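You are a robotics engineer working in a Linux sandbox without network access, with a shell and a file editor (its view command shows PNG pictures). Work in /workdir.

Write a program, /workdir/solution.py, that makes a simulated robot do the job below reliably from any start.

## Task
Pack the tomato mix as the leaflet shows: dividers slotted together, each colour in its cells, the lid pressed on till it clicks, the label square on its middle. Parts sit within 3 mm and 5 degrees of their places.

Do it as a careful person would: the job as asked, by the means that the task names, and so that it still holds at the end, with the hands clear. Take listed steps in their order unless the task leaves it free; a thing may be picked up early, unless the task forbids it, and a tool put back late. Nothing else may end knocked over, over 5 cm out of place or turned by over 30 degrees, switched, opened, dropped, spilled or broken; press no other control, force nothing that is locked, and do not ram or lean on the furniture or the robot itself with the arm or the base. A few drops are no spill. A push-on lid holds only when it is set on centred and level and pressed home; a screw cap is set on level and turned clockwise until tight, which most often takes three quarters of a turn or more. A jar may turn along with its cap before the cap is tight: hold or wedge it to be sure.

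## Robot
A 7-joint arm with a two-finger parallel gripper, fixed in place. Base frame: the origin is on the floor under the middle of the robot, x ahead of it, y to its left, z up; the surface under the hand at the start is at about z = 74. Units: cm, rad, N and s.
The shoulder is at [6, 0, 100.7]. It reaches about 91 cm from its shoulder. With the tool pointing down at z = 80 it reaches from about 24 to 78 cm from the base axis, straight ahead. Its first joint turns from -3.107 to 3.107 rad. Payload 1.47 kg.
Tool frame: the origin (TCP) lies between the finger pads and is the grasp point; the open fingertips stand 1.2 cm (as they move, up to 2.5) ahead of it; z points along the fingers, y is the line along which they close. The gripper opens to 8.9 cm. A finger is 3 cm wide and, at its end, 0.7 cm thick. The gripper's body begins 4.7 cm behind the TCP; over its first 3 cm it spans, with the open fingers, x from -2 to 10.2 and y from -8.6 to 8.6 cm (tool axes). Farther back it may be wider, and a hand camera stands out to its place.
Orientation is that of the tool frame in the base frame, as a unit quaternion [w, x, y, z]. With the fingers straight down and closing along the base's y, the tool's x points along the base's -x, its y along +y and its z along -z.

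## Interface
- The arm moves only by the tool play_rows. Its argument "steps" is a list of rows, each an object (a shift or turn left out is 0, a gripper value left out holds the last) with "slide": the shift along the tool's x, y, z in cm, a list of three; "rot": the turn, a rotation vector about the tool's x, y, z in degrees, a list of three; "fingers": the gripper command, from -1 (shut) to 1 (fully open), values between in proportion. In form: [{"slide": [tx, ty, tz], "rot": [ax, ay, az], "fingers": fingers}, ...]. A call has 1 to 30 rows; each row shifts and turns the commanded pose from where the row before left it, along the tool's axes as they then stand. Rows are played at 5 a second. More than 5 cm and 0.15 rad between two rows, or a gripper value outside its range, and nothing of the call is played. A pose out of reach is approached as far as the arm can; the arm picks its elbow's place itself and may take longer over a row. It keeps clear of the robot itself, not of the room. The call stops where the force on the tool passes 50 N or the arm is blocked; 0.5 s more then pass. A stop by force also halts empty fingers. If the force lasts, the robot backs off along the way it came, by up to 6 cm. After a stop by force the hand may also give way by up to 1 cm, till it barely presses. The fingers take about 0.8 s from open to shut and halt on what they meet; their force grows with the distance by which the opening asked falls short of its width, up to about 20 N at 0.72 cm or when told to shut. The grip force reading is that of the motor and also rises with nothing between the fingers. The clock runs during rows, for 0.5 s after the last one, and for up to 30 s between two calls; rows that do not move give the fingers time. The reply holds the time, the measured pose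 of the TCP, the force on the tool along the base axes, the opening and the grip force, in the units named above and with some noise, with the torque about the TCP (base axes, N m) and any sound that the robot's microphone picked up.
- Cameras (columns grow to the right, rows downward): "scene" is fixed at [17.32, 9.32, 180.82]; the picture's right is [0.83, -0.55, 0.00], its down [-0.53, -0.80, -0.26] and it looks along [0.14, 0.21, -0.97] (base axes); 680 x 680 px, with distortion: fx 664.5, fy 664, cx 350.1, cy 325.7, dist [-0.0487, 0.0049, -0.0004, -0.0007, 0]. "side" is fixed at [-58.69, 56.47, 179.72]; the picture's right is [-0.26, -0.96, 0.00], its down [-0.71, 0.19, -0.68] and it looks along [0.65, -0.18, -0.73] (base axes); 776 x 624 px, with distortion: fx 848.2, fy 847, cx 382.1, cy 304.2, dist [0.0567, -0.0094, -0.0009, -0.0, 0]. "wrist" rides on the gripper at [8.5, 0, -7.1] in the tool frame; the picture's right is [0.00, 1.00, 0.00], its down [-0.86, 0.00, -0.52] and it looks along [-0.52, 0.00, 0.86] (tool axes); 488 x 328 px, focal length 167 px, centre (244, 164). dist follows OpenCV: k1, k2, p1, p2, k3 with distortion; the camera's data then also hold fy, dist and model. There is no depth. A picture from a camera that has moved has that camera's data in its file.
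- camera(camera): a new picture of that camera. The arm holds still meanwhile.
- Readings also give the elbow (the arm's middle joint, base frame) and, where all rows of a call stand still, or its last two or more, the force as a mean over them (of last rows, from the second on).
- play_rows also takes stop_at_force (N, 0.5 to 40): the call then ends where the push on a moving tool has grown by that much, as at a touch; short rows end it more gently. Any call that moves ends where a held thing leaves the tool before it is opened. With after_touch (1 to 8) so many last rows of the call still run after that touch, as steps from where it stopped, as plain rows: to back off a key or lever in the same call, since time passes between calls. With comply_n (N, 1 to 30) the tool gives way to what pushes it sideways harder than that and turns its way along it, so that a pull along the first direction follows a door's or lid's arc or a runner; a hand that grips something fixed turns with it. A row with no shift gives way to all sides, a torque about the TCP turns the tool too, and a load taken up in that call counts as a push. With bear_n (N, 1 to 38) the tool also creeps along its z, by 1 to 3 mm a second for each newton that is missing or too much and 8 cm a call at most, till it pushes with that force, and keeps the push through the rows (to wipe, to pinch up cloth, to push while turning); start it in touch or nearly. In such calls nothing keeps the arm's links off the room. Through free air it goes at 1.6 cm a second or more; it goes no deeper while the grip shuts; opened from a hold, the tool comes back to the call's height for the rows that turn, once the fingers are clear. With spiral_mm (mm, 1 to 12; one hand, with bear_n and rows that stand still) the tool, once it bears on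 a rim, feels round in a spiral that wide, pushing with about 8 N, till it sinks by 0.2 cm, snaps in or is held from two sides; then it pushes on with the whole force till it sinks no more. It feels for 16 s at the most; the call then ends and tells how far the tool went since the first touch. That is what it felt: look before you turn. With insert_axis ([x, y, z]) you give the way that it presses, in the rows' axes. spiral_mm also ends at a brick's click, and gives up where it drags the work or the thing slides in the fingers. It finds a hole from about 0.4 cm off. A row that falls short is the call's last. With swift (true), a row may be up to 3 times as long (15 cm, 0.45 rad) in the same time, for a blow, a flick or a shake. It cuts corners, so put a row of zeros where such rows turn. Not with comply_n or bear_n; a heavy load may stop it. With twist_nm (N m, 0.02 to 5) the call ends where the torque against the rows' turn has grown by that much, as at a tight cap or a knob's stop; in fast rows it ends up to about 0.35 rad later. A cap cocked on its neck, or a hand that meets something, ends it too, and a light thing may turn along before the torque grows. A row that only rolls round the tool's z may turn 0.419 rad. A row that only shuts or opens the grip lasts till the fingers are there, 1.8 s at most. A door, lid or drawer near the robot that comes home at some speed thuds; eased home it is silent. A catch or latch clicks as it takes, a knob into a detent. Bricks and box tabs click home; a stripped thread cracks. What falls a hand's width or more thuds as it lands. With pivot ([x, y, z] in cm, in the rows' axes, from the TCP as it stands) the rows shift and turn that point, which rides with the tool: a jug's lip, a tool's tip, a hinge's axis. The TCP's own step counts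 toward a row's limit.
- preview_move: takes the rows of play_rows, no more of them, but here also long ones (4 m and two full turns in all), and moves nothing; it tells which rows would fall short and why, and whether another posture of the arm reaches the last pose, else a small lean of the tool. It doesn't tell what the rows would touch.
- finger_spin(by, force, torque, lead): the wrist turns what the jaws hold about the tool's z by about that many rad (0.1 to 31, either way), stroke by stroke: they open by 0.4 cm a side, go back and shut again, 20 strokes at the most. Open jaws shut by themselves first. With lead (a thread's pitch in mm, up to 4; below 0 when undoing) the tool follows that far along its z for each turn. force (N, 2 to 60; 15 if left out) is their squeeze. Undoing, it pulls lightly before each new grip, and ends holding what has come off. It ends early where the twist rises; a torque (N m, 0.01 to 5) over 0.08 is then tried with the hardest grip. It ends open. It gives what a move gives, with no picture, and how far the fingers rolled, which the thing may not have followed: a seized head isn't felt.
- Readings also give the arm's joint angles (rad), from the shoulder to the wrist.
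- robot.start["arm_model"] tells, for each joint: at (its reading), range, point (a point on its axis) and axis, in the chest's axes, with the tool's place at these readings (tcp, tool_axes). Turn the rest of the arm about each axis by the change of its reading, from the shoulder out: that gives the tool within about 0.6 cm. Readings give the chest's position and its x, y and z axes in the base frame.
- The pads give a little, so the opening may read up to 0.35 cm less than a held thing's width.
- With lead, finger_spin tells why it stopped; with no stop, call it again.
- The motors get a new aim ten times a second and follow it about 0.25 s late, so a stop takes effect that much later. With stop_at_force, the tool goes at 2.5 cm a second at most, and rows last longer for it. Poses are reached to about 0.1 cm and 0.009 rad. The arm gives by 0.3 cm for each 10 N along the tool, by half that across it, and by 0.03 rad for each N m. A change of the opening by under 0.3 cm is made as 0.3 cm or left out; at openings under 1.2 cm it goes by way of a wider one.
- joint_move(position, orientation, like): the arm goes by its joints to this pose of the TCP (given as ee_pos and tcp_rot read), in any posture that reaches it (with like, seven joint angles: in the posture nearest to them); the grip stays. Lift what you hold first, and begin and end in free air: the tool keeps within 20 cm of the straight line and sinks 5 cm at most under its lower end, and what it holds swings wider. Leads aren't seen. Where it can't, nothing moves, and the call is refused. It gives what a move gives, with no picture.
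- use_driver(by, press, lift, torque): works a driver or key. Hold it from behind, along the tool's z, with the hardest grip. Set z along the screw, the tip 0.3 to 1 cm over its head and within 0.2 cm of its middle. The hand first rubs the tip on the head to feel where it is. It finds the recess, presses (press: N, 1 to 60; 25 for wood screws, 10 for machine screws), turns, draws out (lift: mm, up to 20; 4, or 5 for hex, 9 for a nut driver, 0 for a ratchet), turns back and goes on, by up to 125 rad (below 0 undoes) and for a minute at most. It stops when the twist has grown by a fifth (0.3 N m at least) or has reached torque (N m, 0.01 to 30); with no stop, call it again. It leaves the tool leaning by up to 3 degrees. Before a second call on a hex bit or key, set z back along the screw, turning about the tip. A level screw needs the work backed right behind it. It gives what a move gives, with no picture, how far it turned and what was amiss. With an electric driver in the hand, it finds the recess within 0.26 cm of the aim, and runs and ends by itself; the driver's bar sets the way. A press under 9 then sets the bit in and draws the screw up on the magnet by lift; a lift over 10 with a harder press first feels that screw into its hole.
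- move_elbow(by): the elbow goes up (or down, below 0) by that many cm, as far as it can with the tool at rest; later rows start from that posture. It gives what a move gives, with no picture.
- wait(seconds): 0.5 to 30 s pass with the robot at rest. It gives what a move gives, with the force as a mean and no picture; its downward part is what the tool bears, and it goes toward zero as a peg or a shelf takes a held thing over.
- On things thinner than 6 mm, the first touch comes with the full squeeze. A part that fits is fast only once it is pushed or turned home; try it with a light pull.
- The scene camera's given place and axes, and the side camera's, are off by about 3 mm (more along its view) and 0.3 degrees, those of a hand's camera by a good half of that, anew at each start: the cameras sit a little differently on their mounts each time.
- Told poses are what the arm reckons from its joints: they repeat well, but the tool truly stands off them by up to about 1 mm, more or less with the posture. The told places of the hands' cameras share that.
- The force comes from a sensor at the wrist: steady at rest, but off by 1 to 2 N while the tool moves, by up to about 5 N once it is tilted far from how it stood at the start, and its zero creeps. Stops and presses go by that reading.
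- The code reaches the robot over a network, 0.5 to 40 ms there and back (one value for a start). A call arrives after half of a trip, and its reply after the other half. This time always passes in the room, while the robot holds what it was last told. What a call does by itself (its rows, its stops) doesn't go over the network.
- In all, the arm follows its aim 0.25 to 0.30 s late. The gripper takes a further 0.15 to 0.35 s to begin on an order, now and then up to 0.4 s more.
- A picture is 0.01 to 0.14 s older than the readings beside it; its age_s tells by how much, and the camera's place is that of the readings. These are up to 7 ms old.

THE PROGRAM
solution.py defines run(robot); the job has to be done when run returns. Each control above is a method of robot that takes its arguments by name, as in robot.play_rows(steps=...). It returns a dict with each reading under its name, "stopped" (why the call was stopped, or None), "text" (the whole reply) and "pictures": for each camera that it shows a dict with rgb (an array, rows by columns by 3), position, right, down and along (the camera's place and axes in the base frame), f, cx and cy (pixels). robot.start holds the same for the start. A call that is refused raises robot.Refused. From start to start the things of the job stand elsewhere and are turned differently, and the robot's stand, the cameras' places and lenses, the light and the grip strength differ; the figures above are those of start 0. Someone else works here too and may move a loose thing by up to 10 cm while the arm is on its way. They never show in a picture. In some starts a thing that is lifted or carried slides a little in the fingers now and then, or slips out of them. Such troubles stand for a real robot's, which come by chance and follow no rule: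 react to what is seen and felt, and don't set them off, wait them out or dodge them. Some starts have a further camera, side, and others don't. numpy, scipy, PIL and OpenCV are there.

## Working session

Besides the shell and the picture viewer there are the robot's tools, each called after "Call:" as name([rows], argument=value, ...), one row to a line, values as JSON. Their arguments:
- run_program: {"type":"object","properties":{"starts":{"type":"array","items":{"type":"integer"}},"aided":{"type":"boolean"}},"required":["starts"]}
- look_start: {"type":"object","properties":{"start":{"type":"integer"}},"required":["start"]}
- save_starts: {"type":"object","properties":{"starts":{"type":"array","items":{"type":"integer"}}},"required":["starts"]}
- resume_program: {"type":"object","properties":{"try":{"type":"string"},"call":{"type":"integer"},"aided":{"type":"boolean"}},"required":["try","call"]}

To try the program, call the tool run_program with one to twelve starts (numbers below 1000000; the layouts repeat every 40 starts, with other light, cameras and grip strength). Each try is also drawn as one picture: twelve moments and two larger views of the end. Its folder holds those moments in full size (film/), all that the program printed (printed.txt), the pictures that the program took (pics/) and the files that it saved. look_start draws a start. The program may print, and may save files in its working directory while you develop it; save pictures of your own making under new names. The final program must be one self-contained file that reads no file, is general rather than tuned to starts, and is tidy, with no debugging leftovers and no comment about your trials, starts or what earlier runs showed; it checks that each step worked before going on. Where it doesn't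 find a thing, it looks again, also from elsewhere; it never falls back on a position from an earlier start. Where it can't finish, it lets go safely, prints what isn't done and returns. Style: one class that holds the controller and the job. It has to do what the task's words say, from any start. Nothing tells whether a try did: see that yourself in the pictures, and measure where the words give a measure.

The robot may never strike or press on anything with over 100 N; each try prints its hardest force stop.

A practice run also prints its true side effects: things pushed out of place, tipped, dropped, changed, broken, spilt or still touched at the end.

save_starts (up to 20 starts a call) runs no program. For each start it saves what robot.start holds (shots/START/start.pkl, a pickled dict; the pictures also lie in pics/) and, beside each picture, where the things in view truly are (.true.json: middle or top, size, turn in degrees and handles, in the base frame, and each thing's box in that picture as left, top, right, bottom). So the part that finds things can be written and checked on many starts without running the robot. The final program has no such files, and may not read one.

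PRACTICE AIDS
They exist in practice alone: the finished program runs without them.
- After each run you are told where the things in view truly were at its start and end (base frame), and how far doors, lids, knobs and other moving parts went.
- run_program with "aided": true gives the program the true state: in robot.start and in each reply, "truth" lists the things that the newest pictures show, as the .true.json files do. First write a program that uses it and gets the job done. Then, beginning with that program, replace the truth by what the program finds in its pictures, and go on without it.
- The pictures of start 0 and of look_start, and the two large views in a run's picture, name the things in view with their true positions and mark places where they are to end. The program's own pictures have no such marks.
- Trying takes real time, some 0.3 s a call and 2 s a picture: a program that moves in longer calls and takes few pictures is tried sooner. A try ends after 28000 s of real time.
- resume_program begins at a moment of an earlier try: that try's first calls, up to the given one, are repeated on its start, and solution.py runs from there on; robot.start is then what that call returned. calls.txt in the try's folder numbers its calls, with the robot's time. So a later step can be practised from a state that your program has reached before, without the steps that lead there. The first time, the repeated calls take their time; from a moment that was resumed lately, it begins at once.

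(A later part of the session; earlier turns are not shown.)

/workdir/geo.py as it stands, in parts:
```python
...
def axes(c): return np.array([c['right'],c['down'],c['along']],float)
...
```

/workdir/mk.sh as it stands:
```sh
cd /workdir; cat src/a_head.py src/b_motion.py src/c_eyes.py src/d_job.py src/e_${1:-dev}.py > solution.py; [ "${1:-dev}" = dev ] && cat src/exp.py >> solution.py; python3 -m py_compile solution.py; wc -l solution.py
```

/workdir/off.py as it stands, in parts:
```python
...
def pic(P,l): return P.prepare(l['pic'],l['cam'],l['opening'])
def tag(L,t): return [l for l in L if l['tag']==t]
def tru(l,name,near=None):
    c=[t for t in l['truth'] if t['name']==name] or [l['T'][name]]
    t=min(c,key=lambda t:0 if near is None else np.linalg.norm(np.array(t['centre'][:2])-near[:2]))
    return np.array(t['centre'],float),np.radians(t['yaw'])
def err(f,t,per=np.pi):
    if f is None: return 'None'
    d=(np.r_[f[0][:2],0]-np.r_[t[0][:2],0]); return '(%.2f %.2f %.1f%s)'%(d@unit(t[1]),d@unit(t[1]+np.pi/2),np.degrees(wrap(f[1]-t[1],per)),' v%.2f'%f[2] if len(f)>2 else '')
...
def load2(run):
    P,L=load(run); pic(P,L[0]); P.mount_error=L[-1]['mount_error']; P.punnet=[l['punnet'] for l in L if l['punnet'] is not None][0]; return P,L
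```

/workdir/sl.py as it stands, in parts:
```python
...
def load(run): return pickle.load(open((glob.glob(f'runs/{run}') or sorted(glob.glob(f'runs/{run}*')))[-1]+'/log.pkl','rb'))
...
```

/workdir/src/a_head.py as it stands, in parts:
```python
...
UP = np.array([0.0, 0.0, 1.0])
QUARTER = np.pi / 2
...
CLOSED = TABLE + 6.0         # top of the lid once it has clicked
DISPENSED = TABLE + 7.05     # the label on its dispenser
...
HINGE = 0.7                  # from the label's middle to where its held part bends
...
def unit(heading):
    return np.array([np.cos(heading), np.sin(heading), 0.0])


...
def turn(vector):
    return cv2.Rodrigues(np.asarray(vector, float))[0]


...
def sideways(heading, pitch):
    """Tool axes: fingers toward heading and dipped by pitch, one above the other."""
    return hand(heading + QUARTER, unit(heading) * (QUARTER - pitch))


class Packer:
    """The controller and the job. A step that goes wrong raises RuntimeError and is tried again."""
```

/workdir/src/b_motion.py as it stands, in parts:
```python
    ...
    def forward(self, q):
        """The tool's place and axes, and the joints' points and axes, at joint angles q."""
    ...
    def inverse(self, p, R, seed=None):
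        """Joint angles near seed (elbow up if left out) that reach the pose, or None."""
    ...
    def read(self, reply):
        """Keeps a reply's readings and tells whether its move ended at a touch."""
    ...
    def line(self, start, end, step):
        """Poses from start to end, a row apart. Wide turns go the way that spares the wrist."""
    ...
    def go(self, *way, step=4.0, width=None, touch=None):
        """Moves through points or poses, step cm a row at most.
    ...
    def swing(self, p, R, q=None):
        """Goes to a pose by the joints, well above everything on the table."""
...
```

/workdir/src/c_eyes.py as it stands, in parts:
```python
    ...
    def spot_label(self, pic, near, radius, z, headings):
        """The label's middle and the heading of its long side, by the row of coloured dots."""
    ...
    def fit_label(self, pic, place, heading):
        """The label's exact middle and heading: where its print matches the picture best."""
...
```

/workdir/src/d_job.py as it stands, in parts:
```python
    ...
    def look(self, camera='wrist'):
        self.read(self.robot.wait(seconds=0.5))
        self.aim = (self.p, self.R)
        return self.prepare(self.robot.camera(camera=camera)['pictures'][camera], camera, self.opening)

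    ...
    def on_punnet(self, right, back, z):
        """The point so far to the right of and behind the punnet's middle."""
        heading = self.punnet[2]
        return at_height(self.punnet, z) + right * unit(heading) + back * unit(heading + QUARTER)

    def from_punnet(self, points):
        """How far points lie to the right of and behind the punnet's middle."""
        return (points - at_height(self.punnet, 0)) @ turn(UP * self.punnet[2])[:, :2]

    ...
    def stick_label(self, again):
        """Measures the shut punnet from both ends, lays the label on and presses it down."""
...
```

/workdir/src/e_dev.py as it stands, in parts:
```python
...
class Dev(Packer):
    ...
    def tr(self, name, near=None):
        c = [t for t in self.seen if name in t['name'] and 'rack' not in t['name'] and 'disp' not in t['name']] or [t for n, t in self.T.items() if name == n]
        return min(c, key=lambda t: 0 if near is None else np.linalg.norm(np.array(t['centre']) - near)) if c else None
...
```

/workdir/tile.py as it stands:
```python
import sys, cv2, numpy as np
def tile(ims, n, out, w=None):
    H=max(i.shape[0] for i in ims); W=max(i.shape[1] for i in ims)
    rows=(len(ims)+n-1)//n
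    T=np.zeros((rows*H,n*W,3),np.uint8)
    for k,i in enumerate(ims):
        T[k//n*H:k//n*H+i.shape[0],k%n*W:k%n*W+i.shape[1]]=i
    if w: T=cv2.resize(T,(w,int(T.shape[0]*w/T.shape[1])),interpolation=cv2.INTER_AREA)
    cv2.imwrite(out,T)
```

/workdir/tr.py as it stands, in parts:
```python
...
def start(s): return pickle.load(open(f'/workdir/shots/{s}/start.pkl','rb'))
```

```bash
cd /workdir; ls runs | tail -30; for s in 4 6 14 9; do echo "== $s"; tail -n 22 runs/036_start$s/calls.txt | cut -c1-330; cat runs/036_start$s/printed.txt | tail -n 22 | cut -c1-250 | grep -v '^ *$'; done 2>&1 | head -120
```

```text
025_start38
025_start7
025_start8
026_start7
027_start7
028_start7
029_start7
030_start7
031_start0
031_start1
031_start18
031_start2
031_start31
031_start38
032_start2
033_start31
034_start31
035_start7
036_start10
036_start11
036_start12
036_start13
036_start14
036_start15
036_start16
036_start2
036_start31
036_start4
036_start6
036_start9
== 4
352 473.4 s camera
353 476.6 s play_rows
354 477.6 s wait
355 477.6 s camera
356 483.1 s play_rows
357 484.2 s wait
358 484.2 s camera
359 486.5 s joint_move
360 487.6 s wait
361 487.6 s camera
362 489.9 s joint_move
363 491.5 s play_rows
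364 492.5 s wait
365 492.6 s camera
366 495.4 s play_rows
367 496.4 s wait
368 496.4 s camera
369 500.4 s play_rows
370 501.5 s wait
371 501.5 s camera
372 503.1 s play_rows
373 503.8 s play_rows
   held corr -0.25 err [-0.12  0.04  0.06] tilt 0 T78.00  => (0.00 0.00 z76.5 y0 t0)
   held corr -0.07 err [-0.04  0.05  0.02] tilt 0 T78.91 T77.86  => (-0.08 0.06 z76.5 y0 t0)
   held corr -0.02 err [-0.09  0.12 -0.04] tilt 0 T78.90 T77.87  => (-0.07 0.07 z76.5 y0 t0)
   held corr 0.01 err [-0.09  0.09 -0.14] tilt 0 T78.91 T77.88  => (0.01 0.01 z76.5 y0 t0)
 7N (-0.08 0.05 z76.6 y-35 t0) 6N (0.00 -0.01 z76.6 y19 t0) 8N (0.00 -0.14 z76.6 y-26 t0) 5N (-0.12 -0.27 z76.6 y20 t0) 7N (-0.02 -0.01 z76.6 y40 t0) 8N (-0.01 0.00 z76.6 y8 t0) 8N (-0.07 -0.20 z76.6 y-26 t0) 7N (-0.13 -0.13 z76.6 y8 t0)
   lid r 70 lean 0 w 6.8 True 6N o4.64   held corr 0.00 err [0.08 0.02 0.07] tilt 0   held corr 0.00 err [0.19 0.11 0.23] tilt 0 T78.17   heard snap call 272
   label skew 10 pitch 15 [ 1.5  1.1  0.8  1.2 -2.1  1.6  0.5] [ 0.02 -0.05  0.1 ]label: it found no way there; nothing moved
   MISHAP at call 297 log 50 [-0.8 74.2 93.8] [ 1.5  1.1  0.8  1.2 -2.   1.6  0.4]
 seen None  => label (-4.60 -2.75 z86.2 y38 t115) lid (0.00 0.00 z79.0 y0 t0)
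label: it is nowhere to be seen
   MISHAP at call 322 log 57 [  3.9  42.  108.6] [ 1.3 -0.6  0.2  2.4  0.2  0.8 -0.2]
 seen None  => label (28.91 -14.94 z75.6 y24 t2) lid (0.00 0.00 z79.0 y0 t0)
label: it is nowhere to be seen
   MISHAP at call 347 log 64 [  3.7  41.9 108.7] [ 1.3 -0.6  0.2  2.4  0.2  0.8 -0.2]
 seen None  => label (28.93 -14.90 z75.6 y24 t2) lid (0.00 0.00 z79.0 y0 t0)
label: it is nowhere to be seen
   MISHAP at call 371 log 71 [  3.8  42.  108.7] [ 1.3 -0.6  0.2  2.4  0.2  0.8 -0.2]
Not done: label
t 503.8 calls 373 [0, 38, 62, 86, 110, 128, 146, 164, 182, 200, 218, 236, 254, 274]
== 6
351 469.0 s camera
352 472.1 s play_rows
353 473.1 s wait
354 473.2 s camera
355 478.7 s play_rows
356 479.7 s wait
357 479.7 s camera
358 482.2 s joint_move
359 483.2 s wait
360 483.2 s camera
361 485.5 s joint_move
362 487.2 s play_rows
363 488.2 s wait
364 488.2 s camera
365 491.7 s play_rows
366 492.7 s wait
367 492.7 s camera
368 496.5 s play_rows
369 497.5 s wait
370 497.5 s camera
371 499.9 s play_rows
372 500.6 s play_rows
   held corr -0.27 err [-0.22 -0.04  0.01] tilt 0 T77.97  => (0.07 -0.07 z76.5 y0 t0)
   held corr -0.20 err [-0.04 -0.03 -0.03] tilt 0 T79.00 T77.97  => (-0.01 -0.00 z76.5 y0 t0)
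   held corr -0.16 err [-0.05 -0.07 -0.06] tilt 0 T79.01 T77.99  => (0.07 0.07 z76.5 y0 t0)
   held corr -0.13 err [-0.08 -0.13 -0.04] tilt 0 T79.00 T77.99  => (0.08 0.07 z76.5 y0 t0)
 9N (0.06 0.06 z76.6 y-37 t0) 8N (0.14 -0.01 z76.6 y18 t0) 10N (0.07 -0.08 z76.6 y-17 t0) 8N (0.23 -0.06 z76.6 y17 t0) 10N (-0.02 -0.01 z76.6 y-41 t0) 10N (-0.00 0.00 z76.6 y16 t0) 9N (0.15 0.00 z76.6 y-17 t0) 10N (0.01 0.00 z76.6 y15 t0)
   lid r 64 lean 0 w 6.8 True 7N o4.61   held corr 0.00 err [-0.1   0.    0.08] tilt 0   held corr 0.00 err [-0.05 -0.03  0.04] tilt 0 T78.10   heard snap call 272
   label skew 0 pitch 20 [ 1.6  0.6 -0.   2.3  0.3 -1.  -1.6] [0.16 0.04 0.1 ]label: it found no way there; nothing moved
   MISHAP at call 297 log 50 [11.7 61.1 94.1] [ 1.6  0.4 -0.   2.4  0.3 -0.9 -1.7]
 seen None  => label (-4.52 -2.84 z86.5 y0 t96) lid (0.00 0.00 z79.0 y0 t0)
label: it is nowhere to be seen
   MISHAP at call 321 log 57 [  4.8  42.  108.6] [ 1.3 -0.6  0.2  2.4  0.2  0.8 -0.2]
 seen None  => label (-4.45 -2.48 z86.5 y0 t91) lid (0.00 0.00 z79.0 y0 t0)
label: it is nowhere to be seen
   MISHAP at call 346 log 64 [  4.8  42.1 108.7] [ 1.3 -0.6  0.2  2.4  0.2  0.8 -0.2]
 seen None  => label (-4.38 -2.42 z86.3 y1 t90) lid (0.00 0.00 z79.0 y0 t0)
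label: it is nowhere to be seen
   MISHAP at call 370 log 71 [  4.7  42.  108.6] [ 1.3 -0.6  0.2  2.4  0.2  0.8 -0.2]
Not done: label
t 500.6 calls 372 [0, 38, 62, 86, 110, 128, 146, 164, 182, 200, 218, 236, 254, 274]
== 14
315 426.0 s play_rows
316 427.3 s play_rows
317 428.6 s play_rows
318 430.6 s play_rows
319 432.7 s play_rows
320 434.1 s play_rows
321 435.3 s play_rows
322 440.8 s play_rows
323 442.7 s play_rows
324 444.0 s play_rows
325 444.8 s play_rows
326 445.6 s play_rows
327 447.4 s play_rows
328 448.8 s play_rows
329 449.5 s play_rows
330 450.3 s play_rows
331 452.2 s play_rows
332 453.6 s play_rows
333 454.3 s play_rows
334 457.7 s play_rows
335 458.7 s wait
336 458.8 s camera
   held corr -0.03 err [ 0.03  0.09 -0.06] tilt 0 T77.95  => (0.00 0.00 z76.5 y0 t0)
   held corr -0.08 err [0.02 0.05 0.  ] tilt 0 T79.06 T78.04  => (-0.08 -0.06 z76.5 y0 t0)
   held corr -0.06 err [ 0.02 -0.02  0.  ] tilt 0 T79.07 T78.04  => (-0.07 -0.07 z76.5 y0 t0)
   held corr -0.17 err [-0.03  0.04 -0.05] tilt 0 T79.08 T78.05  => (0.08 -0.09 z76.5 y0 t0)
 9N (-0.03 -0.09 z76.6 y-16 t0) 8N (-0.01 0.00 z76.6 y43 t0) 8N (-0.00 -0.01 z76.6 y2 t0) 7N (-0.06 -0.07 z76.6 y36 t0) 7N (0.06 -0.20 z76.6 y-14 t0) 6N (0.00 0.01 z76.6 y38 t0) 8N (0.01 -0.00 z76.6 y-11 t0) 8N (-0.04 -0.25 z76.6 y39 t0)
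   lid r 85 lean 45 w 7.6 False 8N o5.08   held corr 0.00 err [-0.1   0.15  0.21] tilt 0   rest_lid touch 1.16   lid r 61 lean 0 w 6.8 True 17N o5.19   held corr 0.00 err [ 0.09 -0.03 -0.02] tilt 0   held corr 0.00 err [ 0.04  0.06 -0.07] tilt 0 T77.
   label skew 0 pitch 20 [ 1.3  0.7 -0.   2.1  0.2 -0.9 -1.6] [-0.02  0.03  0.1 ] seen [0.08 0.18]  => label (0.07 -0.07 z80.0 y0 t0) lid (0.00 0.00 z79.0 y0 t0)
The tomato mix is packed.
t 458.7 calls 336 [0, 38, 62, 86, 110, 128, 146, 164, 182, 200, 218, 236, 254, 288]
== 9
301 409.9 s play_rows
302 411.2 s play_rows
303 412.5 s play_rows
```

```bash
cd /workdir; ls shots | wc -l; cat > kin.py <<'E'
import sys,glob,pickle,numpy as np
src=''.join(open(f'src/{n}.py').read() for n in('a_head','b_motion','c_eyes','d_job'))
exec(src)
def packer(s):
    return Packer(SimpleNamespace(start=pickle.load(open(f'/workdir/shots/{s}/start.pkl','rb'))))
def log(run): return pickle.load(open(f'runs/{run}/log.pkl','rb'))
E
cat > t14.py <<'E'
from kin import *
for s,q0 in ((4,[1.5,1.1,.8,1.2,-2,1.6,.4]),(6,[1.6,.4,0,2.4,.3,-.9,-1.7]),(14,[1.3,.5,0,2.2,.2,-.8,-1.6])):
    P=packer(s); L=log(f'036_start{s}'); l=[l for l in L if l['tag']=='take_label'][1]
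    P.punnet=l['punnet']; p0,R0=l['p'],l['R']
    q0=P.inverse(p0,R0,q0)
    h=P.punnet[2]
    R=sideways(h+QUARTER,np.radians(65)); p=P.on_punnet(0,-1,CLOSED+16)
    q1=P.inverse(p,R)
    print(s,'punnet',P.punnet.round(2),'\n q0',q0.round(2),'\n q1',q1.round(2))
    for t in np.linspace(0,1,9):
        x=P.forward(q0+(q1-q0)*t)[0]; d=p-p0; u=np.clip((x-p0)@d/(d@d),0,1)
        print('  ',x.round(0),np.linalg.norm(x-p0-u*d).round(1))
print(P.limits)
E
python3 t14.py
```

```text
40
4 punnet [30.35 41.14 -0.78] 
 q0 [ 1.52  1.07  0.8   1.2  -2.02  1.62  0.43] 
 q1 [ 1.07 -0.24  0.    2.47 -0.25  0.5  -1.1 ]
   [-1. 74. 94.] 0.0
   [ 2. 72. 93.] 1.0
   [ 6. 69. 92.] 2.3
   [11. 64. 92.] 3.3
   [15. 59. 92.] 3.9
   [19. 54. 92.] 3.7
   [23. 49. 93.] 2.9
   [26. 45. 94.] 1.6
   [30. 40. 96.] 0.0
6 punnet [34.24 37.42 -0.79] 
 q0 [ 1.6   0.44 -0.    2.35  0.33 -0.88 -1.69] 
 q1 [ 0.94 -0.28  0.    2.51 -0.15  0.48 -1.3 ]
   [12. 61. 94.] 0.0
   [15. 60. 94.] 2.0
   [18. 59. 95.] 3.4
   [21. 57. 95.] 4.3
   [24. 54. 95.] 4.7
   [27. 51. 95.] 4.4
   [29. 47. 96.] 3.6
   [32. 42. 96.] 2.1
   [34. 37. 96.] 0.0
14 punnet [51.51 41.11 -0.78] 
 q0 [ 1.34  0.55 -0.    2.14  0.22 -0.78 -1.67] 
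 q1 [ 0.73  0.18  0.    2.    0.05  0.52 -1.67]
   [26. 64. 94.] 0.0
   [30. 63. 94.] 2.2
   [34. 62. 94.] 3.9
   [38. 59. 94.] 4.9
   [41. 57. 94.] 5.3
   [44. 53. 94.] 5.0
   [47. 49. 95.] 4.0
   [49. 45. 95.] 2.4
   [51. 40. 96.] 0.0
[[-2.95433  2.95433]
 [-1.92458  1.95949]
 [-2.95433  2.95433]
 [ 0.04764  3.05905]
 [-2.95433  2.95433]
 [-1.55806  3.00669]
 [-2.95433  2.95433]]
```

```bash
cd /workdir; sed -n 293,300p runs/036_start6/calls.txt; cat > src/exp.py <<'E'
RESUME = ('036_start6', 297)
def experiment(j):
    h = j.punnet[2]; p0, R0, q0 = j.p, j.R, j.q
    print(p0, q0)
    def tryit(name, p, R, q=None):
        try:
            j.swing(p, R, q); print(name, 'ok', j.q.round(2)); return True
        except Exception as e:
            print(name, 'refused', str(e)[:200]); return False
    def back():
        tryit('   back', p0, R0, q0)
    for name, z, pitch, b in (('as before', 16, 65, -1), ('higher', 22, 65, -1), ('pitch 80', 16, 80, -1), ('pitch 50', 16, 50, -1), ('farther', 16, 65, 8)):
        if tryit(name, j.on_punnet(0, b, CLOSED + z), sideways(h + QUARTER, np.radians(pitch))): back()
E
sh mk.sh
```

```text
293 385.8 s play_rows
294 387.2 s play_rows
295 388.9 s play_rows
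296 389.9 s wait
297 389.9 s camera
298 390.7 s play_rows
299 393.2 s play_rows
300 398.5 s play_rows
1266 solution.py
```

Call:
resume_program(try="036_start6", call=297, aided=true)

```text
start 6: the program ran to its end; ended at 396 s after 6 calls; force stops 0; side effects: mix label is still touched; picture: runs/037_start6/film.png
truly, at the start (base frame, cm): long divider middle [52.0, 20.8, 76.1], turned -14.0 degrees; short divider middle [49.1, 9.2, 76.1], turned -14.0 degrees; short divider middle [50.1, 13.1, 76.1], turned -14.0 degrees; short divider middle [51.0, 17.0, 76.1], turned -14.0 degrees; cocktail tomato middle [14.8, 47.1, 76.0], turned -133.0 degrees; cocktail tomato middle [19.0, 61.7, 76.0], turned -86.0 degrees; cocktail tomato middle [5.2, 46.8, 76.0], turned -39.0 degrees; cocktail tomato middle [19.4, 52.1, 76.0], turned 8.0 degrees; cocktail tomato middle [24.0, 57.1, 76.0], turned 55.0 degrees; cocktail tomato middle [9.8, 51.7, 76.0], turned 102.0 degrees; cocktail tomato middle [14.4, 56.7, 76.0], turned 149.0 degrees; cocktail tomato middle [10.2, 42.1, 76.0], turned -164.0 degrees; tomato label middle [13.5, 69.1, 81.0], turned -14.0 degrees; domed lid middle [46.9, 48.8, 75.0], turned -43.0 degrees; divider rack middle [50.6, 15.0, 74.7], turned -14.0 degrees; cell punnet middle [33.9, 37.5, 76.6], turned -45.0 degrees
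truly, at the end (base frame, cm): long divider middle [34.2, 37.5, 76.5], turned 135.0 degrees; short divider middle [34.2, 37.5, 76.5], turned 45.0 degrees; short divider middle [30.7, 40.9, 76.5], turned 45.0 degrees; short divider middle [37.6, 34.1, 76.5], turned 46.0 degrees; cocktail tomato middle [27.4, 41.0, 76.6], turned -172.0 degrees; cocktail tomato middle [40.9, 34.1, 76.6], turned -120.0 degrees; cocktail tomato middle [30.7, 44.3, 76.6], turned -86.0 degrees; cocktail tomato middle [37.6, 30.5, 76.6], turned -28.0 degrees; cocktail tomato middle [34.1, 34.0, 76.6], turned 28.0 degrees; cocktail tomato middle [34.1, 40.9, 76.6], turned 61.0 degrees; cocktail tomato middle [37.6, 37.4, 76.6], turned 118.0 degrees; cocktail tomato middle [30.8, 37.4, 76.6], turned 153.0 degrees; tomato label middle [12.3, 64.3, 92.7], turned -13.0 degrees; domed lid middle [34.1, 37.5, 79.0], turned -45.0 degrees; narrow label dispenser middle [14.9, 74.6, 77.6], turned -14.0 degrees; pulp tray middle [14.6, 51.9, 74.7], turned -43.0 degrees
[11.73 61.08 94.06] [ 1.609  0.438 -0.009  2.353  0.321 -0.883 -1.684]
as before refused it found no way there; nothing moved
higher refused it found no way there; nothing moved
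pitch 80 refused it found no way there; nothing moved
pitch 50 refused it found no way there; nothing moved
farther ok [ 0.94  0.01 -0.02  2.21 -0.12  0.49 -1.35]
   back ok [ 1.62  0.44 -0.02  2.35  0.32 -0.87 -1.68]
t 395.9 calls 299 []
```

```bash
cd /workdir; python3 - <<'E'
import json,glob
for t in json.load(open(glob.glob('shots/18/**/*scene*.true.json',recursive=True)[0]))if True else 0:
    print(t)
E
ls shots/18 shots/18/*; cat runs/031_start18/printed.txt | head -20 | cut -c1-200; cat runs/036_start13/printed.txt | head -20 | cut -c1-200
```

```text
time_s
things
shots/18/start.pkl

shots/18:
pics
start.pkl

shots/18/pics:
000_scene.json
000_scene.png
000_scene.true.json
000_side.json
000_side.png
000_side.true.json
000_wrist.json
000_wrist.png
000_wrist.true.json
long divider: it slipped out of the fingers
   MISHAP at call 28 log 7 [50.8 33.7 85.9] [ 0.6  0.4  0.1  1.8 -0.   0.9  1.5]
long divider: it is nowhere to be seen
   MISHAP at call 116 log 35 [56.2 12.5 86. ] [ 0.3  0.3 -0.   2.   0.   0.9  1.1]
long divider: it is nowhere to be seen
   MISHAP at call 201 log 62 [53.6 10.2 86. ] [ 0.2  0.2 -0.   2.1  0.   0.8  1. ]
long divider: it is nowhere to be seen
   MISHAP at call 289 log 90 [53.7 10.2 86. ] [ 0.2  0.2 -0.   2.1  0.   0.8  1. ]
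Not done: long divider, short divider 1, short divider 2, short divider 3, red tomato in row 1, yellow tomato in row 1, green tomato in row 1, orange tomato in row 1, green tomato in row 2, orange tom
t 344.1 calls 291 [0]
                                                                                                                                                                                                        
   held corr 0.05 err [ 0.01  0.02 -0.05] tilt 0 T77.99  => (0.00 0.00 z76.5 y0 t0)
short divider 1: it slipped out of the fingers
   MISHAP at call 46 log 10 [ 32.  -20.5  84.1] [-0.7 -0.2  0.   2.7  0.   0.7  1.2]
   held corr -0.04 err [-0.09 -0.06 -0.14] tilt 0 T78.99 T77.98  => (-0.10 0.09 z76.5 y0 t0)
   held corr -0.02 err [-0.05  0.01 -0.04] tilt 0 T78.98 T77.93  => (0.00 0.00 z76.5 y0 t0)
   held corr -0.10 err [-0.07  0.03 -0.01] tilt 0 T78.98 T77.95  => (0.10 -0.02 z76.5 y0 t0)
 6N (0.10 0.21 z76.6 y-38 t0) 6N (-0.00 0.10 z76.6 y15 t0) 8N (0.10 0.20 z76.6 y-17 t0) 7N (-0.11 -0.02 z76.6 y15 t0) 8N (0.01 0.04 z76.6 y44 t0) 9N (0.11 0.11 z76.6 y15 t0) 7N (0.00 0.10 z76.6 y-17 t
   lid r 56 lean 0 w 6.8 True 5N o4.60   held corr 0.00 err [0.08 0.   0.02] tilt 0   held corr 0.00 err [ 0.07 -0.02 -0.01] tilt 0 T77.97   heard snap call 290

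   label skew 0 pitch 20 [ 1.1  0.5 -0.   2.5  0.6 -1.1 -1.6] [-0.02  0.04  0.1 ]label: it found no way there; nothing moved
   MISHAP at call 315 log 53 [43.7 38.3 93.9] [ 1.1  0.3 -0.   2.5  0.7 -1.  -1.7]
 seen None  => label (-4.71 -2.98 z86.8 y2 t102) lid (0.00 0.00 z79.0 y0 t0)
label: it is nowhere to be seen
   MISHAP at call 340 log 60 [ 35.1  30.4 108.7] [ 0.5 -0.6  0.2  2.4  0.2  0.8 -0.2]
 seen None  => label (-4.62 -4.08 z86.5 y3 t94) lid (0.00 0.00 z79.0 y0 t0)
label: it is nowhere to be seen
   MISHAP at call 365 log 67 [ 35.   30.5 108.7] [ 0.5 -0.6  0.2  2.4  0.2  0.8 -0.2]
 seen None  => label (-4.41 -4.29 z86.5 y-1 t90) lid (0.00 0.00 z79.0 y0 t0)
label: it is nowhere to be seen
   MISHAP at call 390 log 74 [ 34.9  30.4 108.5] [ 0.5 -0.6  0.2  2.4  0.2  0.8 -0.2]
```

View /workdir/start0/pics/000_side.png

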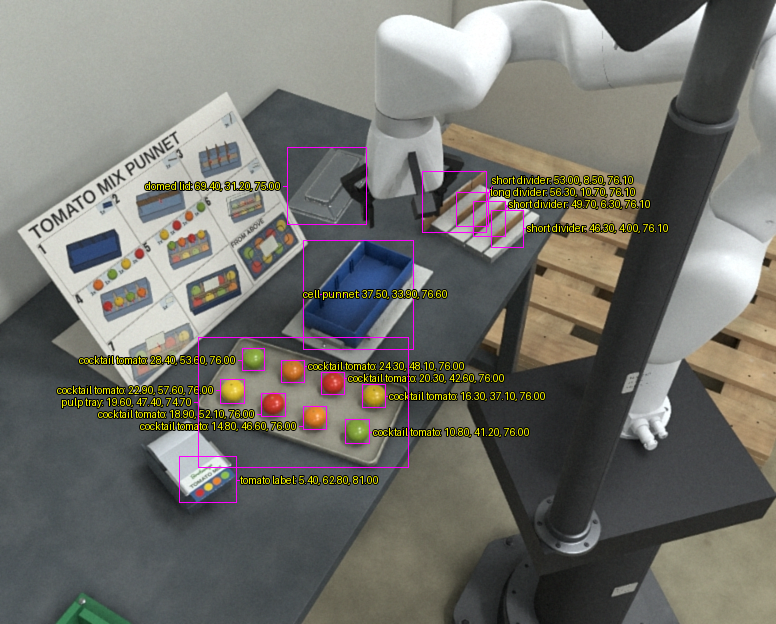

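```bash
cd /workdir; python3 - <<'E'
import json,glob
for t in json.load(open('shots/18/pics/000_scene.true.json'))['things']:
    if 'cocktail' in t['name'] and t is not None and 0: continue
    print({k:v for k,v in t.items() if k!='box'})
E
grep -h "slipped" -r runs/*/printed.txt | sort | uniq -c; grep -l "slipped" runs/*/printed.txt; ls runs | sed 's/.*start//' | sort -n | uniq -c | tr '\n' ' '
```

```text
{'name': 'long divider', 'centre': [62.3, 18.2, 76.1], 'size': [19.0, 0.2, 3.0], 'yaw': -48.0, 'tilt': 0, 'foot_top_z': [74.6, 77.6]}
{'name': 'short divider', 'centre': [53.4, 10.2, 76.1], 'size': [9.3, 0.2, 3.0], 'yaw': -48.0, 'tilt': 0, 'foot_top_z': [74.6, 77.6]}
{'name': 'short divider', 'centre': [56.4, 12.9, 76.1], 'size': [9.3, 0.2, 3.0], 'yaw': -48.0, 'tilt': 0, 'foot_top_z': [74.6, 77.6]}
{'name': 'short divider', 'centre': [59.3, 15.6, 76.1], 'size': [9.3, 0.2, 3.0], 'yaw': -48.0, 'tilt': 0, 'foot_top_z': [74.6, 77.6]}
{'name': 'cocktail tomato', 'centre': [31.1, 49.2, 76.0], 'size': [3.6, 3.4, 3.2], 'yaw': -129.0, 'tilt': 0, 'foot_top_z': [74.4, 77.6]}
{'name': 'cocktail tomato', 'centre': [34.4, 64.0, 76.0], 'size': [3.6, 3.4, 3.2], 'yaw': -82.0, 'tilt': 0, 'foot_top_z': [74.4, 77.6]}
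{'name': 'cocktail tomato', 'centre': [21.5, 48.2, 76.0], 'size': [3.6, 3.4, 3.2], 'yaw': -35.0, 'tilt': 0, 'foot_top_z': [74.4, 77.6]}
{'name': 'cocktail tomato', 'centre': [35.4, 54.4, 76.0], 'size': [3.6, 3.4, 3.2], 'yaw': 12.0, 'tilt': 0, 'foot_top_z': [74.4, 77.6]}
{'name': 'cocktail tomato', 'centre': [39.7, 59.7, 76.0], 'size': [3.6, 3.4, 3.2], 'yaw': 59.0, 'tilt': 0, 'foot_top_z': [74.4, 77.6]}
{'name': 'cocktail tomato', 'centre': [25.8, 53.5, 76.0], 'size': [3.6, 3.4, 3.2], 'yaw': 106.0, 'tilt': 0, 'foot_top_z': [74.4, 77.6]}
{'name': 'cocktail tomato', 'centre': [30.1, 58.7, 76.0], 'size': [3.6, 3.4, 3.2], 'yaw': 153.0, 'tilt': 0, 'foot_top_z': [74.4, 77.6]}
{'name': 'cocktail tomato', 'centre': [26.7, 43.9, 76.0], 'size': [3.6, 3.4, 3.2], 'yaw': -160.0, 'tilt': 0, 'foot_top_z': [74.4, 77.6]}
{'name': 'tomato label', 'centre': [27.6, 70.8, 81.0], 'size': [6.0, 4.2, 0.0], 'yaw': -39.0, 'tilt': 0, 'foot_top_z': [81.0, 81.1]}
{'name': 'domed lid', 'centre': [85.3, 31.7, 75.0], 'size': [20.5, 10.8, 2.1], 'yaw': -92.0, 'tilt': 0, 'foot_top_z': [74.0, 76.1]}
{'name': 'pulp tray', 'centre': [30.6, 53.9, 74.7], 'size': [15.0, 29.0, 1.4], 'yaw': -39.0, 'tilt': 0, 'foot_top_z': [74.0, 75.4]}
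{'name': 'cell punnet', 'centre': [48.1, 37.5, 76.6], 'size': [19.8, 10.0, 4.0], 'yaw': -45.0, 'tilt': 0, 'foot_top_z': [74.6, 78.6]}
      1  (0.21 -0.12 z76.6 y-9 t0) (0.04 0.03 z76.6 y1 t0) (0.14 0.13 z76.6 y-40 t0) (0.06 0.07 z76.6 y43 t0)green tomato in column 3: it slipped out of the fingers
      1  2.1N (0.08 0.00 z76.6 y-14 t0) 3.7N (-0.00 -0.15 z76.6 y44 t0) 4.5N (0.01 -0.14 z76.6 y0 t0) 2.4N (-0.17 -0.14 z76.6 y38 t0)green tomato in row 2: it slipped out of the fingers
      1  2.5N (0.13 -0.01 z76.6 y-17 t0)orange tomato in row 2: it slipped out of the fingers
      1  2.6N (-0.07 -0.11 z76.6 y36 t0)green tomato in row 2: it slipped out of the fingers
      1  2.7N (0.05 -0.04 z76.6 y-18 t0) 3.3N (-0.01 -0.00 z76.6 y39 t0) 14.6Ngreen tomato in row 1: it slipped out of the fingers
      1  2.9N (0.06 -0.22 z76.6 y-20 t0) 3.7Norange tomato in row 2: it slipped out of the fingers
      1  3.1N (-0.00 -0.01 z76.6 y-1 t0)orange tomato in row 1: it slipped out of the fingers
      1  3.7N (0.05 -0.05 z76.6 y-28 t0) 2.1N (0.07 -0.07 z76.6 y28 t0) 3.6N (-0.07 -0.07 z76.6 y-8 t0) 2.5N (-0.07 -0.10 z76.6 y26 t0) 3.2N (-0.08 -0.21 z76.6 y-31 t0) 2.1N (0.08 -0.20 z76.6 y24 t0) 20.4Nred tomato in row 2: it slipped out of the fingers
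      1  6N (0.13 -0.00 z76.6 y-31 t0) 7N (0.14 -0.01 z76.6 y24 t0) 8N (0.14 -0.15 z76.6 y-13 t0) 8N (0.01 -0.14 z76.6 y23 t0) 8N (0.07 -0.04 z76.6 y-35 t0) 7N (-0.01 0.00 z76.6 y22 t0) 7Nred tomato in row 2: it slipped out of the fingers
      1  7.3Ngreen tomato in row 2: it slipped out of the fingers
      1 letting go: it slipped out of the fingers
      1 long divider: it slipped out of the fingers
      3 red tomato in row 1: it slipped out of the fingers
      2 short divider 1: it slipped out of the fingers
runs/024_start5/printed.txt
runs/025_start8/printed.txt
runs/031_start0/printed.txt
runs/031_start1/printed.txt
runs/031_start18/printed.txt
runs/031_start2/printed.txt
runs/031_start31/printed.txt
runs/036_start11/printed.txt
runs/036_start12/printed.txt
runs/036_start13/printed.txt
     18 0       1 1       3 2       1 3       1 4       3 5       2 6       7 7       2 8       1 9       1 10       1 11       1 12       1 13       1 14       1 15       1 16       4 18       6 31       3 38 
```

```bash
cd /workdir; cat > src/exp.py <<'E'
RESUME = ('036_start6', 297)
def experiment(j):
    h = j.punnet[2]; p0, R0, q0 = j.p, j.R, j.q
    print(p0, q0)
    def tryit(name, p, R, q=None):
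        try:
            j.swing(p, R, q); print(name, 'ok', j.q.round(2)); return True
        except Exception as e:
            print(name, 'refused', str(e)[:200]); return False
    def back():
        tryit('   back', p0, R0, q0)
    for name, z, pitch, b in (('f1', 16, 65, 1), ('f3', 16, 65, 3), ('f5', 16, 65, 5), ('low', 10, 65, -1), ('vertical', 12, 90, 0)):
        if tryit(name, j.on_punnet(0, b, CLOSED + z), sideways(h + QUARTER, np.radians(pitch))): back()
    goal = j.on_punnet(0, -1, CLOSED + 16), sideways(h + QUARTER, np.radians(65))
    for pose in j.line(j.aim, goal, 4)[1::2] + [goal]:
        j.go(pose); print(j.q.round(2), round(j.t, 1))
    tryit('stay', *goal)
    back()
E
sh mk.sh
```

```text
1271 solution.py
```

Call:
resume_program(try="036_start6", call=297, aided=true)

```text
start 6: the program ran to its end; ended at 404 s after 13 calls; force stops 0; side effects: mix label is still touched; picture: runs/038_start6/film.png
truly, at the start (base frame, cm): long divider middle [52.0, 20.8, 76.1], turned -14.0 degrees; short divider middle [49.1, 9.2, 76.1], turned -14.0 degrees; short divider middle [50.1, 13.1, 76.1], turned -14.0 degrees; short divider middle [51.0, 17.0, 76.1], turned -14.0 degrees; cocktail tomato middle [14.8, 47.1, 76.0], turned -133.0 degrees; cocktail tomato middle [19.0, 61.7, 76.0], turned -86.0 degrees; cocktail tomato middle [5.2, 46.8, 76.0], turned -39.0 degrees; cocktail tomato middle [19.4, 52.1, 76.0], turned 8.0 degrees; cocktail tomato middle [24.0, 57.1, 76.0], turned 55.0 degrees; cocktail tomato middle [9.8, 51.7, 76.0], turned 102.0 degrees; cocktail tomato middle [14.4, 56.7, 76.0], turned 149.0 degrees; cocktail tomato middle [10.2, 42.1, 76.0], turned -164.0 degrees; tomato label middle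 [13.5, 69.1, 81.0], turned -14.0 degrees; domed lid middle [46.9, 48.8, 75.0], turned -43.0 degrees; divider rack middle [50.6, 15.0, 74.7], turned -14.0 degrees; cell punnet middle [33.9, 37.5, 76.6], turned -45.0 degrees
truly, at the end (base frame, cm): long divider middle [34.2, 37.5, 76.5], turned 135.0 degrees; short divider middle [34.2, 37.5, 76.5], turned 45.0 degrees; short divider middle [30.7, 40.9, 76.5], turned 45.0 degrees; short divider middle [37.6, 34.1, 76.5], turned 46.0 degrees; cocktail tomato middle [27.4, 41.0, 76.6], turned -172.0 degrees; cocktail tomato middle [40.9, 34.1, 76.6], turned -120.0 degrees; cocktail tomato middle [30.7, 44.3, 76.6], turned -86.0 degrees; cocktail tomato middle [37.6, 30.5, 76.6], turned -28.0 degrees; cocktail tomato middle [34.1, 34.0, 76.6], turned 28.0 degrees; cocktail tomato middle [34.1, 40.9, 76.6], turned 61.0 degrees; cocktail tomato middle [37.6, 37.4, 76.6], turned 118.0 degrees; cocktail tomato middle [30.8, 37.4, 76.6], turned 153.0 degrees; tomato label middle [34.5, 37.8, 92.7], turned -45.0 degrees; domed lid middle [34.1, 37.5, 79.0], turned -45.0 degrees; cell punnet middle [34.1, 37.5, 76.6], turned -45.0 degrees; pulp tray middle [14.6, 51.9, 74.7], turned -43.0 degrees
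thing moved
vertical ok [ 0.96  0.05 -0.04  2.13  0.    0.97 -1.44]
   back ok [ 1.6   0.44  0.    2.35  0.33 -0.88 -1.7 ]
[ 1.56  0.2  -0.02  2.51  0.42 -0.65 -1.72] 397.0
[ 1.61  0.01 -0.1   2.53  0.88 -0.37 -2.1 ] 398.2
[ 0.04 -0.44  1.24  2.52  1.13  0.2  -2.19] 400.4
[-0.09 -0.59  1.11  2.5   0.91  0.54 -2.04] 401.3
[-0.18 -0.6   1.09  2.47  0.8   0.65 -1.98] 402.1
stay ok [ 0.93 -0.28  0.01  2.51 -0.14  0.48 -1.29]
   back refused it found no way there; nothing moved
t 404.1 calls 305 []
```

```bash
cd /workdir; cat t12.py; for r in 031_start0 031_start1 031_start38 032_start2 035_start7 036_start2 036_start9 036_start14 036_start15 036_start16; do echo $r; grep -h "label skew" runs/$r/printed.txt | cut -c1-220; done
```

```text
from off import *
for run in sys.argv[1:]:
    P,L=load2(run); print(run)
    for i,l in enumerate(L):
        if l['tag'] in('press_label',) or (l['tag']=='stick_label' and l['opening']>8) or l['tag']=='close_punnet' or l is tag(L,'tomato_is_in')[-1]:
            p=pic(P,l); t=tru(l,'cell punnet'); x,sh=P.fit_punnet([p],l['punnet'])
            s='%s %s before %s fit %s %.2f'%(i,l['tag'],err((l['punnet'],l['punnet'][2]),t),err((x,x[2]),t),sh)
            if l['tag']=='press_label':
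                f=P.spot_label(p,at_height(x,CLOSED),4,CLOSED,x[2]+np.radians(np.arange(-14,15,7))); f=P.fit_label(p,*f); s+=' label '+err(f,tru(l,'tomato label'))+' true label-lid '+err(tru(l,'tomato label'),tru(l,'domed lid'))+str(tru(l,'tomato label')[0][2])
            print('  ',s)
031_start0
   label skew 0 pitch 20 [ 1.5  0.8  0.8  1.7 -1.7  1.7  0.8] [-0.13  0.06  0.1 ] seen [0.06 0.18]  => label (0.00 0.14 z80.0 y0 t0) lid (0.00 0.00 z79.0 y0 t0)
031_start1
   label skew 0 pitch 20 [ 1.6  0.6 -0.   1.7 -1.8  0.9  0.7] [-0.03  0.07  0.1 ] seen [0.01 0.14]  => label (0.07 0.07 z80.0 y0 t0) lid (0.00 0.00 z79.0 y0 t0)
031_start38
   label skew 0 pitch 20 [ 1.4  0.7  0.4  1.7 -1.9  1.   0.7] [-0.11 -0.01  0.1 ] seen [0.19 0.01]  => label (0.07 0.07 z80.0 y0 t0) lid (0.00 0.00 z79.0 y0 t0)
032_start2
035_start7
036_start2
   label skew 0 pitch 20 [ 1.4  0.5 -0.   1.9 -1.5  1.2  0.8] [-0.   -0.02  0.1 ] seen [-0.02  0.07]  => label (0.10 0.10 z80.0 y0 t0) lid (0.00 0.00 z79.0 y0 t0)
036_start9
   label skew 0 pitch 20 [ 1.4  0.4  0.4  2.1 -2.3  0.8  0.9] [-0.06 -0.05  0.1 ] seen [0.28 0.04]  => label (0.35 0.07 z80.0 y0 t0) lid (0.00 0.00 z79.0 y0 t0)
036_start14
   label skew 0 pitch 20 [ 1.3  0.7 -0.   2.1  0.2 -0.9 -1.6] [-0.02  0.03  0.1 ] seen [0.08 0.18]  => label (0.07 -0.07 z80.0 y0 t0) lid (0.00 0.00 z79.0 y0 t0)
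036_start15
   label skew 0 pitch 20 [ 1.7  0.5  0.   1.8 -1.9  0.8  0.8] [0.08 0.05 0.1 ] seen [0.06 0.06]  => label (0.14 0.00 z80.0 y0 t0) lid (0.00 0.00 z79.0 y0 t0)
036_start16
   label skew 0 pitch 20 [ 1.5  0.5 -0.   2.  -1.2  1.4  0.9] [-0.07  0.03  0.1 ] seen [0.14 0.01]  => label (0.10 0.00 z80.0 y0 t0) lid (0.00 0.00 z79.0 y0 t0)
```

```bash
cd /workdir; cat > t15.py <<'E'
from off import *
for run in sys.argv[1:]:
    P,L=load2(run)
    a,b=tag(L,'take_label')[:2]; c=[l for l in tag(L,'close_in') if l['step']=='label'][-1]
    t0=tru(c,'tomato label'); h=t0[1]; w=unit(h)
    pc=pic(P,c); f=P.spot_label(pc,t0[0],2,DISPENSED,[h]); f=P.fit_label(pc,*f)
    pa=pic(P,a); g=P.fit_label(pa,*f)
    t1=tru(b,'tomato label')
    tp=tru(c,'cell punnet'); 
    print(run,'meas',err(f,t0),'2nd',err(g,t0),'lifted: true-tool %.2f vs before %.2f, meas %.2f'%((t1[0]-b['p'])@w,(t0[0]-a['p'])@w,(f[0]-a['p'])@w),'punnet',err((c['punnet'],c['punnet'][2]),(tp[0],c['punnet'][2])), 'lid-punnet',err(tru(c,'domed lid'),(tp[0],c['punnet'][2])), P.mount_error.round(3))
E
python3 t15.py 031_start0 031_start1 031_start38 036_start{2,9,14,15,16,4,6,13}
```

```text
031_start0 meas (-0.13 0.06 0.6) 2nd (-0.09 0.17 0.0) lifted: true-tool 0.05 vs before 0.08, meas -0.05 punnet (-0.05 0.02 0.0) lid-punnet (0.00 0.00 -0.1) [ 0.048  0.291 -0.261  0.001 -0.002 -0.001]
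031_start1 meas (-0.03 0.07 -0.2) 2nd (0.05 0.25 -0.1) lifted: true-tool 0.04 vs before 0.06, meas 0.03 punnet (0.03 0.02 0.0) lid-punnet (0.00 0.00 -0.0) [-0.14  -0.011 -0.079  0.001 -0.     0.   ]
031_start38 meas (-0.11 -0.02 0.6) 2nd (-0.10 -0.05 0.8) lifted: true-tool 0.10 vs before 0.03, meas -0.08 punnet (-0.01 -0.07 0.0) lid-punnet (0.00 0.00 -0.3) [ 0.149  0.21  -0.102 -0.002 -0.002 -0.001]
036_start2 meas (-0.00 -0.02 -0.3) 2nd (0.00 0.13 0.1) lifted: true-tool 0.03 vs before 0.05, meas 0.05 punnet (0.03 -0.05 0.0) lid-punnet (0.00 0.00 0.1) [ 0.111 -0.186 -0.079  0.001  0.     0.   ]
036_start9 meas (-0.06 -0.05 0.5) 2nd (-0.02 -0.02 0.0) lifted: true-tool 0.17 vs before -0.04, meas -0.10 punnet (-0.07 -0.02 0.0) lid-punnet (0.00 0.00 -0.0) [-0.006  0.069 -0.071 -0.    -0.002 -0.   ]
036_start14 meas (-0.02 0.03 0.2) 2nd (0.10 0.23 -0.2) lifted: true-tool 0.04 vs before -0.00, meas -0.02 punnet (-0.00 0.01 0.0) lid-punnet (0.00 0.00 -0.2) [-0.064  0.096  0.331 -0.    -0.    -0.   ]
036_start15 meas (0.08 0.05 -0.5) 2nd (0.06 0.14 -0.1) lifted: true-tool -0.01 vs before 0.00, meas 0.08 punnet (0.00 0.02 0.0) lid-punnet (0.00 0.00 0.3) [-0.15  -0.102  0.121 -0.    -0.003  0.   ]
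036_start16 meas (-0.07 0.03 -0.4) 2nd (-0.10 0.16 -1.4) lifted: true-tool 0.09 vs before 0.15, meas 0.08 punnet (-0.05 0.04 0.0) lid-punnet (0.00 0.00 0.5) [-0.179  0.001  0.089 -0.001 -0.001  0.   ]
036_start4 meas (0.01 -0.05 0.1) 2nd (0.01 -0.27 0.2) lifted: true-tool -0.65 vs before -0.50, meas -0.49 punnet (-0.14 -0.08 0.0) lid-punnet (0.00 0.00 -0.1) [ 0.006 -0.079 -0.388 -0.    -0.002  0.   ]
036_start6 meas (0.16 0.05 0.6) 2nd (0.28 0.28 -0.0) lifted: true-tool -0.19 vs before -0.25, meas -0.09 punnet (0.15 0.04 0.0) lid-punnet (0.00 0.00 0.1) [ 0.135  0.145 -0.403 -0.001 -0.001 -0.   ]
036_start13 meas (-0.02 0.04 0.7) 2nd (0.02 0.18 -0.1) lifted: true-tool -0.04 vs before -0.08, meas -0.10 punnet (-0.06 -0.07 0.0) lid-punnet (0.00 0.00 -0.2) [ 0.178  0.001 -0.169  0.001 -0.001 -0.   ]
```

```bash
cd /workdir; python3 t15.py 036_start10; for s in 9 10 11; do grep -v '^ *$' runs/036_start$s/printed.txt | cut -c1-420 | head -16; done
```

```text
036_start10 meas (0.08 -0.01 0.4) 2nd (0.14 0.11 -0.2) lifted: true-tool -0.12 vs before -0.14, meas -0.06 punnet (0.09 -0.07 0.0) lid-punnet (0.00 0.00 -0.0) [-0.092  0.028  0.039 -0.    -0.003 -0.   ]
   held corr 0.08 err [ 0.06  0.04 -0.07] tilt 0 T77.92  => (-0.07 -0.07 z76.5 y0 t0)
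   held corr -0.14 err [-0.16 -0.01 -0.08] tilt 0 T78.97 T77.95  => (-0.15 0.01 z76.5 y0 t0)
   held corr -0.12 err [-0.14  0.03 -0.04] tilt 0 T78.97 T77.95  => (0.00 0.00 z76.5 y0 t0)
   held corr -0.02 err [-0.1   0.02 -0.03] tilt 0 T78.99 T77.95  => (-0.06 0.06 z76.5 y0 t0)
 6N (0.05 0.09 z76.6 y-38 t0) 6N (0.06 0.07 z76.6 y16 t0) 9N (-0.00 -0.01 z76.6 y-20 t0) 4N (-0.05 -0.05 z76.6 y16 t0) 8N (0.06 -0.08 z76.6 y-41 t0) 10N (0.01 0.02 z76.6 y15 t0) 7N (-0.07 -0.06 z76.6 y-18 t0) 9N (-0.07 -0.05 z76.6 y13 t0)
   lid r 64 lean 0 w 6.8 True 7N o4.64   held corr 0.00 err [-0.07 -0.02  0.15] tilt 0   held corr 0.00 err [0.02 0.03 0.17] tilt 0 T78.06   heard snap call 272
   label skew 0 pitch 20 [ 1.4  0.4  0.4  2.1 -2.3  0.8  0.9] [-0.06 -0.05  0.1 ] seen [0.28 0.04]  => label (0.35 0.07 z80.0 y0 t0) lid (0.00 0.00 z79.0 y0 t0)
The tomato mix is packed.
t 441.5 calls 322 [0, 38, 62, 86, 110, 128, 146, 164, 182, 200, 218, 236, 254, 274]
   held corr -0.21 err [-0.15 -0.02  0.41] tilt 0 T78.39 T78.39 T80.11 T80.11 T80.14 T79.87 T80.32long divider: it does not go in
   MISHAP at call 58 log 8 [37.1 34.2 83. ] [ 0.4  0.2  0.4  2.2 -0.1  0.7 -1.4]
   let_go touch 0.48   held corr -0.13 err [-0.02  0.04 -0.02] tilt 0 T77.95  => (0.14 0.00 z76.5 y0 t0)
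   held corr -0.12 err [-0.07  0.02 -0.06] tilt 0 T78.97 T77.94  => (-0.01 -0.01 z76.5 y0 t0)
   held corr 0.00 err [ 0.12 -0.02  0.01] tilt 1 T78.97 T77.94  => (0.00 0.00 z76.5 y0 t0)
   held corr 0.00 err [ 0.1  -0.02 -0.02] tilt 0 T78.96 T77.94  => (0.01 -0.00 z76.5 y0 t0)
 9N (0.14 -0.03 z76.6 y-40 t0) 8N (0.06 -0.07 z76.6 y13 t0) 10N (-0.00 -0.15 z76.6 y-14 t0) 9N (0.08 -0.09 z76.6 y16 t0) 10N (0.14 -0.11 z76.6 y-40 t0) 8N (0.13 -0.00 z76.6 y18 t0) 7N (0.15 -0.43 z76.6 y-16 t0) 9N (0.08 -0.06 z76.6 y17 t0)
   lid r 66 lean 0 w 6.8 True   pinch touch 0.48lid: the fingers met something on the way down
   MISHAP at call 318 log 47 [68.  23.9 77.9] [ 0.1  1.   0.5  1.2 -0.4  1.  -1.3]
   lid r 65 lean 0 w 6.8 True 6N o4.61   held corr 0.00 err [0.22 0.05 0.16] tilt 0   held corr 0.00 err [0.21 0.07 0.08] tilt 0 T78.53 T78.49 T78.34 T78.78 T78.92 T78.74 T78.39 T78.32   heard snap call 364
   label skew 0 pitch 20 [ 1.5  0.6 -0.   2.3  0.3 -1.  -1.6] [ 0.08 -0.01  0.1 ]label: it found no way there; nothing moved
   MISHAP at call 389 log 56 [17.  61.3 94. ] [ 1.5  0.5 -0.   2.3  0.3 -0.9 -1.7]
 seen None  => label (-4.46 -3.46 z86.6 y4 t99) lid (0.00 0.00 z79.0 y0 t0)
label: it is nowhere to be seen
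   MISHAP at call 413 log 63 [  9.4  41.9 108.6] [ 1.2 -0.6  0.2  2.4  0.2  0.8 -0.2]
 seen None  => label (-4.37 -4.26 z86.5 y9 t97) lid (0.00 0.00 z79.0 y0 t0)
   held corr -0.33 err [-0.39 -0.06  0.15] tilt 1 T80.67 T79.97 T79.98 T79.96 T79.99 T79.97 T80.03long divider: it does not go in
   MISHAP at call 66 log 8 [29.8 41.6 82.9] [ 0.6  0.3  0.5  2.2 -0.2  0.7 -1.2]
letting go: it slipped out of the fingers
   held corr -0.30 err [-0.18 -0.01  0.62] tilt 1 T78.60 T78.60 T81.83 T78.59 T81.56 T78.59 T81.42long divider: it does not go in
   MISHAP at call 115 log 12 [30.1 41.6 82.9] [ 0.9  0.2  0.2  2.2 -0.1  0.7 -1.2]
   held corr -0.29 err [-0.19 -0.07  0.64] tilt 0 T78.61 T78.61 T81.88 T81.17 T78.94 T80.37 T80.21long divider: it does not go in
   MISHAP at call 172 log 16 [30.  41.5 82.9] [ 0.9  0.2  0.2  2.2 -0.1  0.7 -1.3]
   let_go touch 2.16long divider: the punnet is not where it was
   MISHAP at call 181 log 17 [30.4 41.1 86.4] [ 0.8  0.2  0.3  2.2 -0.1  0.8 -1.3]
Not done: long divider, short divider 1, short divider 2, short divider 3, red tomato in row 1, yellow tomato in row 1, green tomato in row 1, orange tomato in row 1, green tomato in row 2, orange tomato in row 2, red tomato in row 2, yellow tomato in row 2, lid, label
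t 275.1 calls 183 [0]
```

```bash
cd /workdir; cat > src/exp.py <<'E'
RESUME = ('036_start9', 274)
def experiment(j):
    def lay(hinge, axes):
        def pose(back, height, pitch, width=0.0, right=0.0):
            R = turn(UP * j.punnet[2]) @ turn([-np.radians(pitch), 0, 0]) @ axes.T
            return j.on_punnet(right, back - HINGE, CLOSED + height) - R @ hinge + R[:, 1] * width / 2, R
        def see(name):
            a = j.aim; j.look(); j.aim = a; t = j.tr('tomato label'); print(name, j.from_punnet(np.array(t['centre'])).round(2), t['centre'][2], t['yaw'] - np.degrees(j.punnet[2]).round(), t['tilt'])
        j.swing(*pose(0, 10, 90))
        j.go(pose(1.6, 3, 65)); see('above')
        j.go(pose(0.65, 1.8, 65), step=.6); see('1.8')
        j.go(pose(0.1, 0.8, 70), step=.6); see('0.8')
        j.go(pose(0.65, 1.8, 65), pose(1.6, 3, 65), step=.6); see('above')
        j.go(pose(1.6, 3, 65, right=-.5))
        j.go(pose(0.65, 1.8, 65, right=-.5), pose(0.1, 0.8, 70, right=-.5), step=.6); see('0.8 -.5')
        j.go(pose(0.1, 0.8, 70, right=0), step=.3); see('0.8 0')
        j.go(pose(0, 0.2, 90), step=.6); see('0.2')
        j.go(pose(0, 0.2, 90, right=-.3), step=.3); see('0.2 -.3')
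        raise ValueError
    j.lay_label = lay
    j.stick_label(False)
E
sh mk.sh
```

```text
1274 solution.py
```

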